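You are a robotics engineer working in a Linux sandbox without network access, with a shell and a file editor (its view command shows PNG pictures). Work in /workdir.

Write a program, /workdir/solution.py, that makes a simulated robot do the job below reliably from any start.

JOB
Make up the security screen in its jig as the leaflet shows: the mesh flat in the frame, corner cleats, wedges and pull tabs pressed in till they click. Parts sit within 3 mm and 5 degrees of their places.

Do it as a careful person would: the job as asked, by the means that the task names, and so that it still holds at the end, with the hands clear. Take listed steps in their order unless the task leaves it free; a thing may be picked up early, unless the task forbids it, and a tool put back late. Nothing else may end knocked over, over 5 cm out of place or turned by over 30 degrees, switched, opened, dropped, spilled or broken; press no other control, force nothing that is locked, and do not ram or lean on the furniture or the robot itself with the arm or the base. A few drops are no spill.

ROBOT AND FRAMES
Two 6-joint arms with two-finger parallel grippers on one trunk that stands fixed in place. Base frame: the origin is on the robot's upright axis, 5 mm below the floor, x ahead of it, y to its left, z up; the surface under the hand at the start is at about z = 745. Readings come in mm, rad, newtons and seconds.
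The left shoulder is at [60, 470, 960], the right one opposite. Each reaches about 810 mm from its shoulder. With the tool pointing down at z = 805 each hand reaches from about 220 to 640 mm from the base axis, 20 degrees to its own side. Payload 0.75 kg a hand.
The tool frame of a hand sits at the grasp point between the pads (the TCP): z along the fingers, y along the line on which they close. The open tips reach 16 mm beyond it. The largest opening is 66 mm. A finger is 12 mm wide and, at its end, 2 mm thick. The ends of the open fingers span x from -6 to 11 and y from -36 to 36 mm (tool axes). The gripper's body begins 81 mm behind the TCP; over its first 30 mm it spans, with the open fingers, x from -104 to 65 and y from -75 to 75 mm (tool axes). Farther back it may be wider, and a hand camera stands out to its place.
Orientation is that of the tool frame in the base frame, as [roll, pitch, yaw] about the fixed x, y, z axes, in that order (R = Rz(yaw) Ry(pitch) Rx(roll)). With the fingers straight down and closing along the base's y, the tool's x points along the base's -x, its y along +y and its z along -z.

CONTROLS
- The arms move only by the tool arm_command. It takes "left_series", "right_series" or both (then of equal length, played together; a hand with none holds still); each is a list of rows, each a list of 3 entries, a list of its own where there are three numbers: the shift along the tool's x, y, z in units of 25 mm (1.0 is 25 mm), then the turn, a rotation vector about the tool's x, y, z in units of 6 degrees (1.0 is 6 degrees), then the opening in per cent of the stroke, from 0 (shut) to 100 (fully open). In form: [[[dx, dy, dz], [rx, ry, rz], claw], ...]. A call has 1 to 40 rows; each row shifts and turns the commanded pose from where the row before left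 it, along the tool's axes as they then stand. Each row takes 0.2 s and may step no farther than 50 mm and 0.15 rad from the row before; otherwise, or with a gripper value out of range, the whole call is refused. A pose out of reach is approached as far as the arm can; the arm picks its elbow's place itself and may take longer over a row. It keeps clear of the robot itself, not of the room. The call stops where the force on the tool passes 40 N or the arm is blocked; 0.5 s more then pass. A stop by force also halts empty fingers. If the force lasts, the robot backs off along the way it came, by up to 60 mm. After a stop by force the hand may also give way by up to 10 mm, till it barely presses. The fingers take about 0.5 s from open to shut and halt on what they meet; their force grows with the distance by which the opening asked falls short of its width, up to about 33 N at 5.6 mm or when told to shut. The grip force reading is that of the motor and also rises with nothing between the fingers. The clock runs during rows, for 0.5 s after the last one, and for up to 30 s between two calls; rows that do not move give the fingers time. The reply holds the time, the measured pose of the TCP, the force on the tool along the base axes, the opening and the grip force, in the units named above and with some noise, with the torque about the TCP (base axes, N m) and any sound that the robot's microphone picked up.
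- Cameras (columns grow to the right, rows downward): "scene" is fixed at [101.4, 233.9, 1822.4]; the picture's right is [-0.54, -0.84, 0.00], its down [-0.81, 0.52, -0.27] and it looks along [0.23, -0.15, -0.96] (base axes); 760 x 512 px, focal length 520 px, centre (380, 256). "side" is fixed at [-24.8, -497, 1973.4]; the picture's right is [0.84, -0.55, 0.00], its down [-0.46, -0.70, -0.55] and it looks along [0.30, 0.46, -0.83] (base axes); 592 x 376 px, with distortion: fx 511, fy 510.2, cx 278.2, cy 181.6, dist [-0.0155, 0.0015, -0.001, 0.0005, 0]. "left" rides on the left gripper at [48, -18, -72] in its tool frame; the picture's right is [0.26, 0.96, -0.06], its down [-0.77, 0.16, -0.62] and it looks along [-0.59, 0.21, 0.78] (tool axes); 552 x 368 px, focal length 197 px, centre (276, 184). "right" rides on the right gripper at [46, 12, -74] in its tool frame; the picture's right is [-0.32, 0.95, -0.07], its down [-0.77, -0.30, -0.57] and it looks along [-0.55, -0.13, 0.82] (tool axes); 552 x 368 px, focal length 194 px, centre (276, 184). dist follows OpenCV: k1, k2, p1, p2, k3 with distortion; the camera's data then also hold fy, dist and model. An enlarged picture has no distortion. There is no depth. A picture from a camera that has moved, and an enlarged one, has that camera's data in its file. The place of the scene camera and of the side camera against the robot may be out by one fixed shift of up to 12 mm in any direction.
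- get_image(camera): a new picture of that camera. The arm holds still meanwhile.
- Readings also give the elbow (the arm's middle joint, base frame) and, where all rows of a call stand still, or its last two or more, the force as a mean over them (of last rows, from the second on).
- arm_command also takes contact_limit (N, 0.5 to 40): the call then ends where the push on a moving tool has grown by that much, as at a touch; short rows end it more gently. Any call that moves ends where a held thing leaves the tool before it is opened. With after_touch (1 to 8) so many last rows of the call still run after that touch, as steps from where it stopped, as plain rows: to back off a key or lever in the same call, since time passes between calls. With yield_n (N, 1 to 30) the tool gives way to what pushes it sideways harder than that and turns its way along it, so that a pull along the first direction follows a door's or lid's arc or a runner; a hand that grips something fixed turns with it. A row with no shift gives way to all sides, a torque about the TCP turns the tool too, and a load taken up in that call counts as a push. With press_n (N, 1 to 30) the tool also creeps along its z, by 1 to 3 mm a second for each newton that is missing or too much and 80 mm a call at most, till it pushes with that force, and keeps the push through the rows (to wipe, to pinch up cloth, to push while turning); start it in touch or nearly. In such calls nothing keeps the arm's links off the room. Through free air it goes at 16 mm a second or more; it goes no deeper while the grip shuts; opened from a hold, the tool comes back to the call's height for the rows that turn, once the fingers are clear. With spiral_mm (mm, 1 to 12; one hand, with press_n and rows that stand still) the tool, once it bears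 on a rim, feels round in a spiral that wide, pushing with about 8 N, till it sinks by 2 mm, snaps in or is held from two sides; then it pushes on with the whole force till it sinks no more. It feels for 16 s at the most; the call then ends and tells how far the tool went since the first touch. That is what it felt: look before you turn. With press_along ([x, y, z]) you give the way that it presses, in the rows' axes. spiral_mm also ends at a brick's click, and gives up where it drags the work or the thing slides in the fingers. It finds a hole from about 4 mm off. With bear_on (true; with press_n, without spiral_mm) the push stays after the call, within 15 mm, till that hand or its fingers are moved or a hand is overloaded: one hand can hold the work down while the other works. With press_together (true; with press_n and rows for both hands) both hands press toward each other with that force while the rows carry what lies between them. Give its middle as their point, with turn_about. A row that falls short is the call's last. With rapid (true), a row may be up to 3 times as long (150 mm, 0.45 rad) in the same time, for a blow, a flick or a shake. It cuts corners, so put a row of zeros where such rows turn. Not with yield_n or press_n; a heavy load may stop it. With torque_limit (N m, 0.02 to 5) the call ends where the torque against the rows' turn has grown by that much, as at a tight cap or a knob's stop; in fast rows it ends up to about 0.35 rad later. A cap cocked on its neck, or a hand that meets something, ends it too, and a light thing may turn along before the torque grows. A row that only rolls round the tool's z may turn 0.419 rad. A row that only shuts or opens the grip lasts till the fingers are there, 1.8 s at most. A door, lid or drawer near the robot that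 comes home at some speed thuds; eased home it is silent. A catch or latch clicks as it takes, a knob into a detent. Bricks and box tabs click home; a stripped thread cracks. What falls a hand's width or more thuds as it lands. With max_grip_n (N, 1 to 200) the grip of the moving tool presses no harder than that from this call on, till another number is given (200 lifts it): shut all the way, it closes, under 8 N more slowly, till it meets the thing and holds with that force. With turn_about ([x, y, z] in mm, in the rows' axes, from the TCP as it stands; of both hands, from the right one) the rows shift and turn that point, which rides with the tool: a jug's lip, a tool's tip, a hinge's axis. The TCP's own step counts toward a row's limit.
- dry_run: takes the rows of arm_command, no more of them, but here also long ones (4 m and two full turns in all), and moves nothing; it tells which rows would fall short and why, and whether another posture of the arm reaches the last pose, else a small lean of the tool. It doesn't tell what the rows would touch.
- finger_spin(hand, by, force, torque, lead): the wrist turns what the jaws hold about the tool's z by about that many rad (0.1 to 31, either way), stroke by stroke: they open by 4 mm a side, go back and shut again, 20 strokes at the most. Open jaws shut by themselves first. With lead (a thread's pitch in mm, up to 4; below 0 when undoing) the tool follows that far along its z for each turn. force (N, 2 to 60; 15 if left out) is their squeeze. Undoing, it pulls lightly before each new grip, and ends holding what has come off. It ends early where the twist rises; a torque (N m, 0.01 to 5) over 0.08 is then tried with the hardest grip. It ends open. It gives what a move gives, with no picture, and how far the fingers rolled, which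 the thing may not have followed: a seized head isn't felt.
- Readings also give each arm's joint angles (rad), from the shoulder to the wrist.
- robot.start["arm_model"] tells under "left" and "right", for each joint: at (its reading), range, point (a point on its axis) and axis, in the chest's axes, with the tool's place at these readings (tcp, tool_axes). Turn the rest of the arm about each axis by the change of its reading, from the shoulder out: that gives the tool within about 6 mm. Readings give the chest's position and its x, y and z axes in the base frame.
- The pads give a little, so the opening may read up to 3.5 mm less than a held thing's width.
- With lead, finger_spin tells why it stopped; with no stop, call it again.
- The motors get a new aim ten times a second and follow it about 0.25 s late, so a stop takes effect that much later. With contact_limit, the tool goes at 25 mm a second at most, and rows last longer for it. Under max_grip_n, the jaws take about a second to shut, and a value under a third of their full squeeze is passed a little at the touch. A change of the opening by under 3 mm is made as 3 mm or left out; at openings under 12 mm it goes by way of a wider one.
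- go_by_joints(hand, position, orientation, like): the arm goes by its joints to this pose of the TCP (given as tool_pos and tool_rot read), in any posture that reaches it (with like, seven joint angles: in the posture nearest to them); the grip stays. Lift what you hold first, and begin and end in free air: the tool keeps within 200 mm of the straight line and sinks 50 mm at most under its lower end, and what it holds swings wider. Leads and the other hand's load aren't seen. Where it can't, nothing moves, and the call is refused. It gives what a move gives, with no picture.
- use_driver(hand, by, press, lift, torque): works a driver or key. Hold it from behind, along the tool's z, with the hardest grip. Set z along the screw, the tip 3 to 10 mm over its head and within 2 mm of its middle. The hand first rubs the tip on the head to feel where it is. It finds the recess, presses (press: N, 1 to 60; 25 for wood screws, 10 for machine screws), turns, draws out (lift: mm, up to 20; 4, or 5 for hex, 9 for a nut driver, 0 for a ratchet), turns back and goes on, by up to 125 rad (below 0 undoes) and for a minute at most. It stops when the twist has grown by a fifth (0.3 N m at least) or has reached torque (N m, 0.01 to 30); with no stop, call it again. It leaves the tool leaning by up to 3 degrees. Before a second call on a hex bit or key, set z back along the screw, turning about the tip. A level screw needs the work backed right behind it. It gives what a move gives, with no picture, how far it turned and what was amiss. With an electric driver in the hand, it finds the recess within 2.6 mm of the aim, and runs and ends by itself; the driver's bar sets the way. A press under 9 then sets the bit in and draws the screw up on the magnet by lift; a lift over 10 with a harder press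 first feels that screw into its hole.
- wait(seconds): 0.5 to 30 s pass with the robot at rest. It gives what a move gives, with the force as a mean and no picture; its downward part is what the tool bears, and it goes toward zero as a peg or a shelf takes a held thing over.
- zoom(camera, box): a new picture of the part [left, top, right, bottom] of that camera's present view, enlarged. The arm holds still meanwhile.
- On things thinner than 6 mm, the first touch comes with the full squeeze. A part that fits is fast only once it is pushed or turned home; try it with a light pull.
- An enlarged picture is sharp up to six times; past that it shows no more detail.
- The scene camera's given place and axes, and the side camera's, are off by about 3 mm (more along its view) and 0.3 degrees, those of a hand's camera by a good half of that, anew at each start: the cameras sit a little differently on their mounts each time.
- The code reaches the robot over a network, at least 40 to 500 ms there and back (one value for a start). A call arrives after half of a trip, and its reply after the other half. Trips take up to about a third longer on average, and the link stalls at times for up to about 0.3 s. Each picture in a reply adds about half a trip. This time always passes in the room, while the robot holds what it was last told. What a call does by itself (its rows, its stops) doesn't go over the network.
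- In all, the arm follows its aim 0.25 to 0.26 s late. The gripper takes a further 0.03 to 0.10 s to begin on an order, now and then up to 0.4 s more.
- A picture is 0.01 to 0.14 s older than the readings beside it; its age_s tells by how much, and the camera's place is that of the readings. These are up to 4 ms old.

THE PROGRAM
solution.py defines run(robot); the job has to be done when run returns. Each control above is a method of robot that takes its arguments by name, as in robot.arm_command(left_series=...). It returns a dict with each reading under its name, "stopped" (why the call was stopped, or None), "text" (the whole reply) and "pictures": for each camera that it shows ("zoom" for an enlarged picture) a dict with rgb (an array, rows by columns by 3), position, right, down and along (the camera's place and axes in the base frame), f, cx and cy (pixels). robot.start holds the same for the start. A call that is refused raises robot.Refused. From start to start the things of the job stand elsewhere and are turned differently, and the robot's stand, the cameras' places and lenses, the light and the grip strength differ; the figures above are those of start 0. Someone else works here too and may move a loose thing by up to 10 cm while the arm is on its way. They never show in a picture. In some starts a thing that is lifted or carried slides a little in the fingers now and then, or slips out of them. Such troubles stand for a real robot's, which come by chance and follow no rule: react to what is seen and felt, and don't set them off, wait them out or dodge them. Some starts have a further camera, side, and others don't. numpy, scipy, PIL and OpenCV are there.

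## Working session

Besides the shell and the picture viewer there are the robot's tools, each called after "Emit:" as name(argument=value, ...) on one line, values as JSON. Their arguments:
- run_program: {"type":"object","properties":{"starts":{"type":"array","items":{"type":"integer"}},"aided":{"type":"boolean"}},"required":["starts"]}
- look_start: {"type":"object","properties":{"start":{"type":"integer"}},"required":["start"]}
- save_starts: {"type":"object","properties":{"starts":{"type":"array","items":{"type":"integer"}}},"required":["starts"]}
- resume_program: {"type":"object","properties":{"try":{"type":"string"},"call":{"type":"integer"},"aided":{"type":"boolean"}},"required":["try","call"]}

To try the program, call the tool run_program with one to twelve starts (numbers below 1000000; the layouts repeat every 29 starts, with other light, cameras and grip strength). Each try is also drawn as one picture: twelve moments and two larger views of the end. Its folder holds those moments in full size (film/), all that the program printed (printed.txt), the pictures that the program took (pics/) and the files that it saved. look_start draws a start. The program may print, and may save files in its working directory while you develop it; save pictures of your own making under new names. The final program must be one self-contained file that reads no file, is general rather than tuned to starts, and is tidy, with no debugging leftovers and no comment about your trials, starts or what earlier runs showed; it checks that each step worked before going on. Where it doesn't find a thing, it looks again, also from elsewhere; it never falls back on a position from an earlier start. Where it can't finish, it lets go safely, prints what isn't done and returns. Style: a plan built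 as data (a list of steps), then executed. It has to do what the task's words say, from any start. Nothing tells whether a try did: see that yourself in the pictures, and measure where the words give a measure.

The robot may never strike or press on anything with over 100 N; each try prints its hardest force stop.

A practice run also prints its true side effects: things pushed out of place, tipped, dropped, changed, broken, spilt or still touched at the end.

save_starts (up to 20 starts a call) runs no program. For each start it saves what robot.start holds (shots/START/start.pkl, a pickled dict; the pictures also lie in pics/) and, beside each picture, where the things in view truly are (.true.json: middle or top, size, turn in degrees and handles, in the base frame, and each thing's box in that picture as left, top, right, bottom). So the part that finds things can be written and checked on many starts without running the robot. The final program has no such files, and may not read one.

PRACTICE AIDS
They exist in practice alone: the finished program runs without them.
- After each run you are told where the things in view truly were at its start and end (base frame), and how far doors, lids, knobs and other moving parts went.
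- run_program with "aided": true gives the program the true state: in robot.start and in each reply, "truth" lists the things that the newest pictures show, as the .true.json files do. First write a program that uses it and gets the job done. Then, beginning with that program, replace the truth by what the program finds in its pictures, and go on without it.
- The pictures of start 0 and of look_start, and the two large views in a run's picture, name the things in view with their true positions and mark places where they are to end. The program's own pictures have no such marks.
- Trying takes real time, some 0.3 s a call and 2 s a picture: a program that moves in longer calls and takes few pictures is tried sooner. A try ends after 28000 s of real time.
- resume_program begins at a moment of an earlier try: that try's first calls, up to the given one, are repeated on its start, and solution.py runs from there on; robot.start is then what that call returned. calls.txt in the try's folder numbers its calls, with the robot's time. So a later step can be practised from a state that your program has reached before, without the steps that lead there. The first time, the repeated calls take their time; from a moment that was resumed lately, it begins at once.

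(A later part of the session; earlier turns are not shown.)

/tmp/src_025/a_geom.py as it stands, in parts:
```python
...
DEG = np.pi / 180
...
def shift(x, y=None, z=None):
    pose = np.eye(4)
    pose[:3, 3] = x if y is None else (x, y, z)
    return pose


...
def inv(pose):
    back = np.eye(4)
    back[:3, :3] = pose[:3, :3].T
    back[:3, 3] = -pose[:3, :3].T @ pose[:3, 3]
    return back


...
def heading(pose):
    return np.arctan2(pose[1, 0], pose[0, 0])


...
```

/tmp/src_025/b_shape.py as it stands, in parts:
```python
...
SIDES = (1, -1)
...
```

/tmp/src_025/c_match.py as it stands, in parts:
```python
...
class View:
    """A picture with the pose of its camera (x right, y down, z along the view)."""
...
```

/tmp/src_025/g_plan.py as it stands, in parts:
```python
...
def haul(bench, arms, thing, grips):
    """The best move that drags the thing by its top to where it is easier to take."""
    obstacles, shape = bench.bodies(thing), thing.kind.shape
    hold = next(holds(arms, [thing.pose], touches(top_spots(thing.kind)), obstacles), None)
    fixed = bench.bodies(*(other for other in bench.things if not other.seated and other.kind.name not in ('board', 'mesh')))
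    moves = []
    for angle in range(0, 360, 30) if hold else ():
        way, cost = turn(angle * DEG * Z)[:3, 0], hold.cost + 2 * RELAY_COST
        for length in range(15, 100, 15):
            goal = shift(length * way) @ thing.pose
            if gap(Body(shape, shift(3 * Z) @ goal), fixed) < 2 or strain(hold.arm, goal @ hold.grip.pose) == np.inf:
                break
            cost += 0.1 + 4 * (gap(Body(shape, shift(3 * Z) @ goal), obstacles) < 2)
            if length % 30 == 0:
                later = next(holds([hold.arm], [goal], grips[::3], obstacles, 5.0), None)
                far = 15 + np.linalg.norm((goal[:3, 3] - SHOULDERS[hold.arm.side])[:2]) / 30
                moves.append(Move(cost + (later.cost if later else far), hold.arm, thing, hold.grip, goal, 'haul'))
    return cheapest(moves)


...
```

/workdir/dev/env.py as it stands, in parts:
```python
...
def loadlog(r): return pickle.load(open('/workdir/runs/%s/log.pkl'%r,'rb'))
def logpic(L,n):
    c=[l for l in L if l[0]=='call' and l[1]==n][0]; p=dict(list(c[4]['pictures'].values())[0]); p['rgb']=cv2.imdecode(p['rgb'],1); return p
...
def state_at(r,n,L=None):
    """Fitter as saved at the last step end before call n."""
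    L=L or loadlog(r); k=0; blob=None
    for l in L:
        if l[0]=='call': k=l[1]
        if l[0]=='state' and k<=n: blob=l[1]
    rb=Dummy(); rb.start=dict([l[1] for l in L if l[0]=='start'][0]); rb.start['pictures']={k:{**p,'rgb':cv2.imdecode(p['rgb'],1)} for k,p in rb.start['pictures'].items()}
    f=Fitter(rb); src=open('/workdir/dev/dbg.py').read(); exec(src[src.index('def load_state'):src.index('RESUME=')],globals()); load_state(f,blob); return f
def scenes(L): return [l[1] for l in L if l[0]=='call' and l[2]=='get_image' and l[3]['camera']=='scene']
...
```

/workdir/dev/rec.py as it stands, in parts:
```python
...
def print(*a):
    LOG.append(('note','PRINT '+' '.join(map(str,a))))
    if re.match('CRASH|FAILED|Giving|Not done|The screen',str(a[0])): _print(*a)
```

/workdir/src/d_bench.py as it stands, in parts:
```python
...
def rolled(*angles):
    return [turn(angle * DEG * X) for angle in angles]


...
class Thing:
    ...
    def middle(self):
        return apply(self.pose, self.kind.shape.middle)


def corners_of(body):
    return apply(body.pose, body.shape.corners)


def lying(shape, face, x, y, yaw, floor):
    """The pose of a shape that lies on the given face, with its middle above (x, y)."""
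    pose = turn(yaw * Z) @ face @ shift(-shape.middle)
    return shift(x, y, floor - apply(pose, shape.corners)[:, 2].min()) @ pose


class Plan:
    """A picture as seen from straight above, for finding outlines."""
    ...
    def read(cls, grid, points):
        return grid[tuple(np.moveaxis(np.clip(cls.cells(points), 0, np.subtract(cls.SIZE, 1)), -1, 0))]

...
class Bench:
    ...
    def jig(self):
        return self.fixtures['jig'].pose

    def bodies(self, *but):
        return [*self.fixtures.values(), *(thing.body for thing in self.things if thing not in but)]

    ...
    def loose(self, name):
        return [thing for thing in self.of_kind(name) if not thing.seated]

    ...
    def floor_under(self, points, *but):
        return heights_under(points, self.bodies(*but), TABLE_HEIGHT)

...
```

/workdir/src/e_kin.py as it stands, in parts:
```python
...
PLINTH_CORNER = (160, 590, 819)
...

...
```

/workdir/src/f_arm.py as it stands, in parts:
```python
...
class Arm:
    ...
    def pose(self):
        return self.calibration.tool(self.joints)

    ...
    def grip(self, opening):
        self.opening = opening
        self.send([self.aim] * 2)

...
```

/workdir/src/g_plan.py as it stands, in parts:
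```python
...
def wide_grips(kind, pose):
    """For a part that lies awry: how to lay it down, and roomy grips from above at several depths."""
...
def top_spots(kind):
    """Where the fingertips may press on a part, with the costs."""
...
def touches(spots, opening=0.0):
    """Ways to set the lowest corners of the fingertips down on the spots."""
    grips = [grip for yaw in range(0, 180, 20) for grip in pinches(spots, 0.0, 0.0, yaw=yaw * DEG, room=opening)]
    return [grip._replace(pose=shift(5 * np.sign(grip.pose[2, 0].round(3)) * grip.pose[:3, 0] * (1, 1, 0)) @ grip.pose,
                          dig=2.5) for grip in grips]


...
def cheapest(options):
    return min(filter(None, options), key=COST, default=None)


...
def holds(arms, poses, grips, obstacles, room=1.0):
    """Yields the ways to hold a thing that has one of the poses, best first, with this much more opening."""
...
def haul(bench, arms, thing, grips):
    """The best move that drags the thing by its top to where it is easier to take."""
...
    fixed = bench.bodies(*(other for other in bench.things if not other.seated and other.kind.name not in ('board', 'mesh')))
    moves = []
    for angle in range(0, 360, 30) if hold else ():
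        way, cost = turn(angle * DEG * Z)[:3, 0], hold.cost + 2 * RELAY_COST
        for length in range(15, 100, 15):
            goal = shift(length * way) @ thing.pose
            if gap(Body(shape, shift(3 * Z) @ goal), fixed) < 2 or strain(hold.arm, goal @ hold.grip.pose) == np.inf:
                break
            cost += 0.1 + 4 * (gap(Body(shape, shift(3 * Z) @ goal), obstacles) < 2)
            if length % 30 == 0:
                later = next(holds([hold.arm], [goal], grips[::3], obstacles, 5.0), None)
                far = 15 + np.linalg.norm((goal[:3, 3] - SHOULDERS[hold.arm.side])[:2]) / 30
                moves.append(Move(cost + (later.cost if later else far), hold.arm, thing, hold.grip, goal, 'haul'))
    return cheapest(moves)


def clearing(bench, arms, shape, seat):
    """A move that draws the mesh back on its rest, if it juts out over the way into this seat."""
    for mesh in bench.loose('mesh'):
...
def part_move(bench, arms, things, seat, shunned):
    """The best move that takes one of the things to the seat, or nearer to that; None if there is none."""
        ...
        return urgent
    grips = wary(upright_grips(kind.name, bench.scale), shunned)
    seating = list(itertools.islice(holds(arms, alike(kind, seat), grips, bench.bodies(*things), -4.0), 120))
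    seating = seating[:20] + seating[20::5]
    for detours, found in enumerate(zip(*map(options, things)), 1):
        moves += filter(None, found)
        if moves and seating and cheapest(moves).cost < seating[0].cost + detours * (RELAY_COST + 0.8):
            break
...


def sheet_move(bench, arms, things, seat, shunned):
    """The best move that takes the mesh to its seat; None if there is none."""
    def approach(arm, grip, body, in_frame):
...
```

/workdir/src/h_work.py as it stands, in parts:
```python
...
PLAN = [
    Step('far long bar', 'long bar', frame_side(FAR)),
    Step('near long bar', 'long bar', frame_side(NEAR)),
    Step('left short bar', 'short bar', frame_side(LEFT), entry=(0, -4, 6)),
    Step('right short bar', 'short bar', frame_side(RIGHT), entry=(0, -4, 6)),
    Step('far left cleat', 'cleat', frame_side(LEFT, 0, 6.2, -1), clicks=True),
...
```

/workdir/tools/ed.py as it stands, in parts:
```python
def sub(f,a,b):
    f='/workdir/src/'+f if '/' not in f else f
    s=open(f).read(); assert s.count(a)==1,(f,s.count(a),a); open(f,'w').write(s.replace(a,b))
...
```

```bash
cd /workdir && python3 - <<'E'
exec(open('tools/ed.py').read())
sub('e_kin.py','''HAND_BALLS = np.array([(x, side * y, z, radius) for side in SIDES
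                       for x, y, z, radius in ((4, 35, -86, 62), (-103, 19, -117, 35), (1, 38, -41, 49))])''','''HAND_BALLS = np.array([(x, side * y, z, radius) for side in SIDES for x, y, z, radius in (
    (1, 38, -41, 49), (4, 35, -86, 62), (9, 22, -90, 68), (-103, 19, -117, 35), (0, 0, -160, 65))])''')
sub('g_plan.py','''    obstacles, shape = bench.bodies(thing), thing.kind.shape
    hold = next(holds(arms, [thing.pose], touches(top_spots(thing.kind)), obstacles), None)
''','''    obstacles, shape, spots, frame = bench.bodies(thing), thing.kind.shape, top_spots(thing.kind), np.eye(4)
    if thing.pose[2, 2] < 0.95:
        spots, frame = [(*thing.middle[:2], corners_of(thing.body)[:, 2].max() - 1.5, 0)], inv(thing.pose)
    tops = [grip._replace(pose=frame @ grip.pose) for grip in touches(spots)]
    hold = next(holds(arms, [thing.pose], tops, obstacles), None)
''')
sub('g_plan.py','''            break
    return cheapest(moves)


def sheet_move''','''            break
    return (cheapest(moves) or cheapest(map(rescue, things))
            or cheapest(haul(bench, arms, thing, wide_grips(kind, thing.pose)[1]) for thing in things))


def sheet_move''')
E
python3 tools/build.py dev/dbg.py dev/drop.py dev/rec.py; python3 /tmp/g.py 2>&1 | sed -n 2p; cat > /tmp/k.py <<'E'
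exec(open('/workdir/dev/env.py').read())
L=loadlog('026_start129'); f=state_at('026_start129',1240,L); b=f.bench
b.latest=Plan(View(logpic(L,[n for n in scenes(L) if n>1332][0])),b.beyond_table)
t=b.loose('tab')[0]; st=PLAN[14]; seat=b.jig@shift((b.scale-1)*st.place[:3,3])@st.place
def show(m): print(m and (m.manner,m.arm.side,round(m.cost,1),m.goal[:3,3].round(),round(heading(m.goal)/DEG)))
for hop in range(3):
    m=part_move(b,f.arms,[t],seat,[]); show(m); t.pose=m.goal; t.handled=True
for x,y,yaw in ((379,-23,82),(379,-23,-98),(376,-23,4),(500,10,0),(520,-160,4),(520,-158,94)):
    t.pose=lying(t.kind.shape,rolled(103)[0],x,y,yaw*DEG,b.floor_under(np.array([[x,y,0.]]),t)[0]); t0=time.time()
    show(part_move(b,f.arms,[t],seat,[])); print('   haul',end=' '); show(haul(b,f.arms,t,wide_grips(t.kind,t.pose)[1]))
E
python3 /tmp/k.py; python3 tools/drags.py 026 | sed 's/  */ /g' | grep -E ' s(9|10) '
```

```text
2471 lines
4 unexplained 2 [0.83 1.27]
('relay', 'right', np.float64(4.7), array([337., -50., 749.]), 10)
('relay', 'right', np.float64(2.9), array([340., -80., 742.]), -150)
('seat', 'right', np.float64(0.1), array([ 517., -100.,  761.]), 4)
('rescue', 'right', np.float64(5.1), array([354.,  10., 752.]), -90)
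   haul ('haul', 'right', np.float64(5.7), array([350.,   5., 752.]), 82)
('relay', 'right', np.float64(6.9), array([505., -20., 769.]), 90)
   haul ('haul', 'right', np.float64(5.7), array([378.,   1., 752.]), -98)
('rescue', 'right', np.float64(8.0), array([354., -18., 752.]), -80)
   haul ('haul', 'right', np.float64(5.7), array([349.,   6., 752.]), 4)
('relay', 'right', np.float64(4.8), array([337., -50., 749.]), 10)
   haul ('haul', 'left', np.float64(6.2), array([485.,  50., 778.]), 0)
('relay', 'right', np.float64(4.7), array([337., -50., 749.]), 10)
   haul ('haul', 'right', np.float64(5.7), array([ 489., -146.,  752.]), 4)
('rescue', 'right', np.float64(6.2), array([354.,  25., 752.]), -90)
   haul ('haul', 'right', np.float64(5.7), array([ 480., -174.,  752.]), 94)
117 s9 l n23 move 2.5 dz -0.2 Fxy max 17.6 Fz mean 3.6 [52. 0. 11.7] z [-41. 0.] True
117 s10 r n23 move 2.6 dz 0.2 Fxy max 28.3 Fz mean 1.6 [-52. -0.1 9. ] z [ 0. -14.] False
117 s10 l n28 move 5.5 dz -2.1 Fxy max 23.3 Fz mean 2.7 [52. 0. 9.3] z [-10. 0.] True
118 s9 l n25 move 6.9 dz -0.3 Fxy max 15.7 Fz mean 5.7 [56.1 0. 10.6] z [-20. 0.] False
118 s10 r n23 move 6.5 dz -3.8 Fxy max 21.9 Fz mean 2.2 [56.1 0. 10.6] z [-20. 0.] True
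120 s9 r n28 move 8.2 dz -2.1 Fxy max 25.7 Fz mean 4.0 [-53.3 0. 11.5] z [35. 0.] True
120 s10 l n24 move 2.0 dz -0.7 Fxy max 26.3 Fz mean 4.0 [-53.3 0.5 9.8] z [ 10. -14.] False
120 s10 l n20 move 6.2 dz -3.1 Fxy max 17.5 Fz mean 2.0 [-53.3 0. 9.5] z [10. 0.] True
121 s9 r n26 move 7.3 dz -1.8 Fxy max 24.7 Fz mean 3.7 [-53.6 0. 9.5] z [10. 0.] True
121 s10 r n25 move 6.9 dz 0.6 Fxy max 15.0 Fz mean 0.8 [53.6 0. 9.5] z [-10. 0.] False
123 s9 r n23 move 6.9 dz -1.5 Fxy max 25.3 Fz mean 3.5 [-58.6 0. 11.6] z [28. 0.] False
123 s10 r n19 move 8.1 dz -3.6 Fxy max 14.2 Fz mean 4.0 [ 0. 1.2 11.3] z [ 20. -13.] True
124 s9 l n25 move 5.8 dz -7.8 Fxy max 14.1 Fz mean 7.9 [57.6 0. 12. ] z [-35. 0.] True
124 s10 r n25 move 5.9 dz -0.6 Fxy max 20.9 Fz mean 2.1 [-57.6 1.6 11.5] z [ 28. -12.] True
125 s9 l n32 move 5.4 dz -0.2 Fxy max 15.5 Fz mean 6.5 [59. 0. 11.6] z [-28. 0.] False
125 s10 l n22 move 1.6 dz -0.6 Fxy max 24.9 Fz mean 12.3 [ 0. 0. 10.2] z [-10. 0.] False
125 s10 l n25 move 1.8 dz -1.1 Fxy max 18.8 Fz mean 12.1 [-59. 0. 12.2] z [-35. 0.] True
126 s9 r n23 move 2.7 dz -0.6 Fxy max 22.6 Fz mean 4.2 [-53.9 0. 11. ] z [28. 0.] False
126 s9 r n24 move 5.9 dz -8.8 Fxy max 12.2 Fz mean 7.0 [-53.9 0. 11. ] z [28. 0.] True
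126 s10 r n23 move 7.0 dz -0.7 Fxy max 17.0 Fz mean 1.8 [-53.9 0. 9.5] z [10. 0.] False
127 s9 l n24 move 7.1 dz 2.9 Fxy max 23.5 Fz mean 4.2 [55.9 0. 11.3] z [-28. 0.] False
127 s9 l n30 move 6.9 dz -0.9 Fxy max 23.7 Fz mean 3.6 [55.9 1.2 10.8] z [-20. -13.] False
127 s10 l n23 move 7.3 dz -1.6 Fxy max 10.6 Fz mean 6.0 [-55.9 1.2 10.8] z [ 20. -13.] True
128 s9 r n28 move 7.3 dz 0.0 Fxy max 22.2 Fz mean 2.5 [-57.1 1.6 11.4] z [ 28. -12.] False
128 s10 r n22 move 5.2 dz -4.3 Fxy max 12.8 Fz mean 7.1 [57.1 1.2 11. ] z [ 20. -13.] True
129 s9 l n16 move 5.4 dz -2.1 Fxy max 25.3 Fz mean 3.1 [-56.8 0. 11.9] z [35. 0.] True
129 s10 l n16 move 7.5 dz -6.4 Fxy max 22.2 Fz mean 2.4 [-56.8 -0.1 9.8] z [ 0. -14.] True
130 s9 r n13 move 6.4 dz -1.2 Fxy max 13.0 Fz mean 8.0 [57.4 0. 11.4] z [28. 0.] False
130 s10 r n25 move 1.3 dz -2.8 Fxy max 24.2 Fz mean 13.7 [-57.4 0. 11.4] z [-28. 0.] False
130 s10 r n18 move 6.8 dz -5.6 Fxy max 14.3 Fz mean 4.8 [57.4 0. 11.4] z [28. 0.] False
```

```bash
cd /workdir && cat > tools/entry.py <<'E'
import pickle,sys,re,numpy as np
np.set_printoptions(precision=0,suppress=True,linewidth=200)
for a in sys.argv[1:]:
    r,k=a.split(':'); L=pickle.load(open('/workdir/runs/%s/log.pkl'%r.replace('s','_start'),'rb')); step=None; C=[]
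    for l in L:
        if l[0]=='note' and l[1].startswith('STEP'): step=l[1].split()[1]
        if step==k and l[0]=='call' and isinstance(l[4],dict): C.append(l)
        if step and int(step)==int(k)+1 and l[0]=='call' and isinstance(l[4],dict) and l[4].get('truth'): end=l[4]['truth']; break
    D=[l for l in C if 'enter' in l[5] and 'bring' not in l[5]]; side='left' if 'left_series' in D[0][3] else 'right'; tcp=np.array(D[0][4][side+'_tool_pos'])
    name='long mesh wedge' if int(k)<11 else 'short mesh wedge'
    near=lambda T,p:min((t for t in T if t['name']==name),key=lambda t:np.linalg.norm(t['centre']-p),default=None)
    e=near(end,tcp); c=np.array(e['centre']); u=np.array([np.cos(np.radians(e['yaw'])),np.sin(np.radians(e['yaw'])),0]); u*=np.sign((tcp-c)@u)
    m=np.array([t['centre'] for t in end if 'sheet' in t['name']][0]); v=np.cross([0,0,1],u); v*=np.sign((m-c)@v); A=np.array([u,v,[0,0,1]])
    out=[]; n=D[0][1]-1
    for l in D:
        if l[1]>n+1: break
        n=l[1]; t=near(l[4].get('truth',[]),c); s='%s t%d h%d'%(A@(t['centre']-c),t['tilt'],t['foot_top_z'][1]-e['foot_top_z'][1]) if t else '?'
        out.append(('' if out and s==last else s+' ')+'F%s'%(-A@l[4][side+'_force'])); last=s
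    print(a,D[0][1],re.sub(r'\[ +','[',re.sub(r'\.? +',' ',' ; '.join(out))).replace('.]',']').replace('-0','0'))
E
python3 tools/entry.py 026s125:10 026s126:9 026s130:10 026s127:9 026s117:10 026s121:9
```

```text
026s125:10 601 [6 1 4] t3 h9 F[-1 0 -7] ; F[-3 3 -10] ; F[-12 7 -12] ; F[-10 5 -10] ; [5 0 4] t3 h9 F[-15 6 -11] ; F[-15 1 -12] ; F[-23 7 -11] ; F[-25 3 -12] ; F[-4 4 -10] ; [5 0 4] t2 h9 F[-9 7 -15] ; F[-13 7 -12] ; F[-15 8 -13] ; F[-13 4 -11] ; F[-14 3 -12] ; F[-16 3 -12] ; F[-1 -1 -11] ; F[-12 8 -13] ; F[-10 4 -14] ; [5 1 4] t2 h9 F[-17 8 -14] ; F[-17 6 -14] ; F[-19 8 -15] ; F[-22 8 -14] ; F[1 -2 -12]
026s126:9 538 [-6 0 5] t2 h8 F[0 0 -4] ; [-6 0 4] t2 h8 F[-2 -4 -4] ; [-5 1 4] t2 h8 F[9 11 -4] ; [-4 1 4] t2 h8 F[7 5 -3] ; F[14 12 -2] ; F[16 10 -1] ; F[19 11 -3] ; F[16 1 -8] ; F[17 0 -10] ; [-4 1 4] t3 h8 F[1 -3 -9] ; F[6 8 -6] ; F[10 12 -4] ; F[12 13 -2] ; F[10 5 -4] ; F[8 -4 -6] ; F[11 -1 -7] ; F[-1 -3 -9] ; F[7 9 -4] ; F[12 17 -2] ; F[14 16 -1] ; F[15 17 0] ; F[12 4 -2] ; F[17 14 -2] ; F[3 6 -4]
026s130:10 612 [-4 0 7] t1 h9 F[-1 -1 -4] ; [-4 0 6] t2 h9 F[0 0 -3] ; [-4 0 4] t2 h9 F[7 3 -7] ; F[13 5 -13] ; F[11 1 -15] ; F[20 7 -13] ; F[15 2 -15] ; [-4 0 4] t3 h9 F[16 2 -12] ; F[21 4 -12] ; F[23 2 -11] ; [-4 0 4] t2 h9 F[7 2 -12] ; F[11 5 -14] ; F[12 5 -15] ; F[15 5 -16] ; F[18 7 -16] ; F[22 7 -16] ; F[21 6 -15] ; F[22 6 -15] ; F[7 4 -14] ; F[15 7 -18] ; F[18 7 -18] ; F[21 8 -18] ; F[20 6 -15] ; F[23 8 -16] ; F[21 5 -16] ; [-4 0 4] t3 h9 F[9 4 -10]
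026s127:9 485 [-4 -1 7] t6 h10 F[0 0 -4] ; [-5 0 5] t6 h10 F[1 -1 -4] ; [-5 0 4] t6 h10 F[2 4 -8] ; [-4 0 4] t6 h10 F[7 6 -1] ; [-4 1 4] t6 h10 F[7 3 -2] ; [-3 1 4] t6 h10 F[10 3 -3] ; F[19 13 0] ; F[14 1 -5] ; [-3 1 5] t6 h10 F[10 -9 -7] ; [-3 1 8] t7 h17 F[22 7 -5] ; [-1 4 11] t7 h18 F[-7 -10 -4] ; [-1 2 10] t6 h17 F[8 11 -4] ; [0 2 8] t6 h12 F[7 7 -2] ; [2 2 7] t5 h11 F[5 4 0] ; [2 2 7] t6 h11 F[3 2 -2] ; [2 2 7] t5 h11 F[4 6 -4] ; [2 2 7] t5 h12 F[6 7 -3] ; [2 2 7] t5 h11 F[7 6 -2] ; [2 1 7] t6 h11 F[10 9 -2] ; [2 2 7] t6 h10 F[2 -7 -2] ; F[0 -9 -4] ; F[-1 -11 -11] ; F[10 4 -6] ; F[6 -1 -8] ; [2 1 6] t6 h10 F[8 0 -7] ; F[3 5 -8]
026s117:10 676 [-3 -1 7] t6 h9 F[-4 3 -5] ; [-4 -1 7] t5 h9 F[-7 9 -8] ; [-4 0 4] t3 h8 F[0 -1 -2] ; [-3 0 4] t2 h8 F[12 -12 -1] ; F[8 -4 0] ; F[16 -9 0] ; F[18 -11 -1] ; F[18 -8 -1] ; [-3 -1 4] t2 h8 F[24 -12 -1] ; [-3 -1 4] t3 h8 F[26 -12 0] ; [-3 -1 4] t3 h9 F[8 -9 0] ; F[6 -6 0] ; F[15 -12 0] ; [-3 -1 4] t3 h8 F[4 1 -5] ; F[6 0 -4] ; F[4 5 -7] ; F[17 -8 0] ; F[7 -9 -2] ; [-3 -1 4] t3 h9 F[14 -15 0] ; F[1 3 -2] ; [-3 -1 4] t3 h8 F[4 2 -4] ; F[4 4 -2] ; F[14 -8 -3] ; F[20 -11 -1] ; F[-4 4 -1]
026s121:9 689 [-5 0 4] t2 h8 F[-1 1 -2] ; [-5 1 4] t2 h8 F[9 11 -2] ; F[15 13 0] ; F[17 10 -2] ; [-4 0 4] t2 h8 F[8 -6 -5] ; F[22 12 -1] ; [1 0 2] t1 h5 F[14 -3 -2] ; F[4 2 -1] ; [0 0 1] t1 h3 F[1 0 -2] ; F[-3 -7 -8] ; F[-1 -5 -7] ; [0 0 1] t1 h2 F[-3 -8 -7] ; F[-2 -8 -8] ; F[3 0 -6] ; [0 -1 1] t1 h2 F[-1 -2 -8] ; [0 0 1] t1 h3 F[6 9 -4] ; F[5 6 -4] ; F[6 6 -4] ; [0 0 1] t1 h2 F[9 8 -4] ; [0 0 1] t1 h3 F[9 8 -4] ; [1 0 1] t1 h2 F[5 -1 -2] ; [1 0 1] t0 h2 F[11 6 -2] ; F[13 9 -2] ; F[12 4 -3] ; F[13 4 -4] ; [0 0 1] t0 h2 F[3 3 0]
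```

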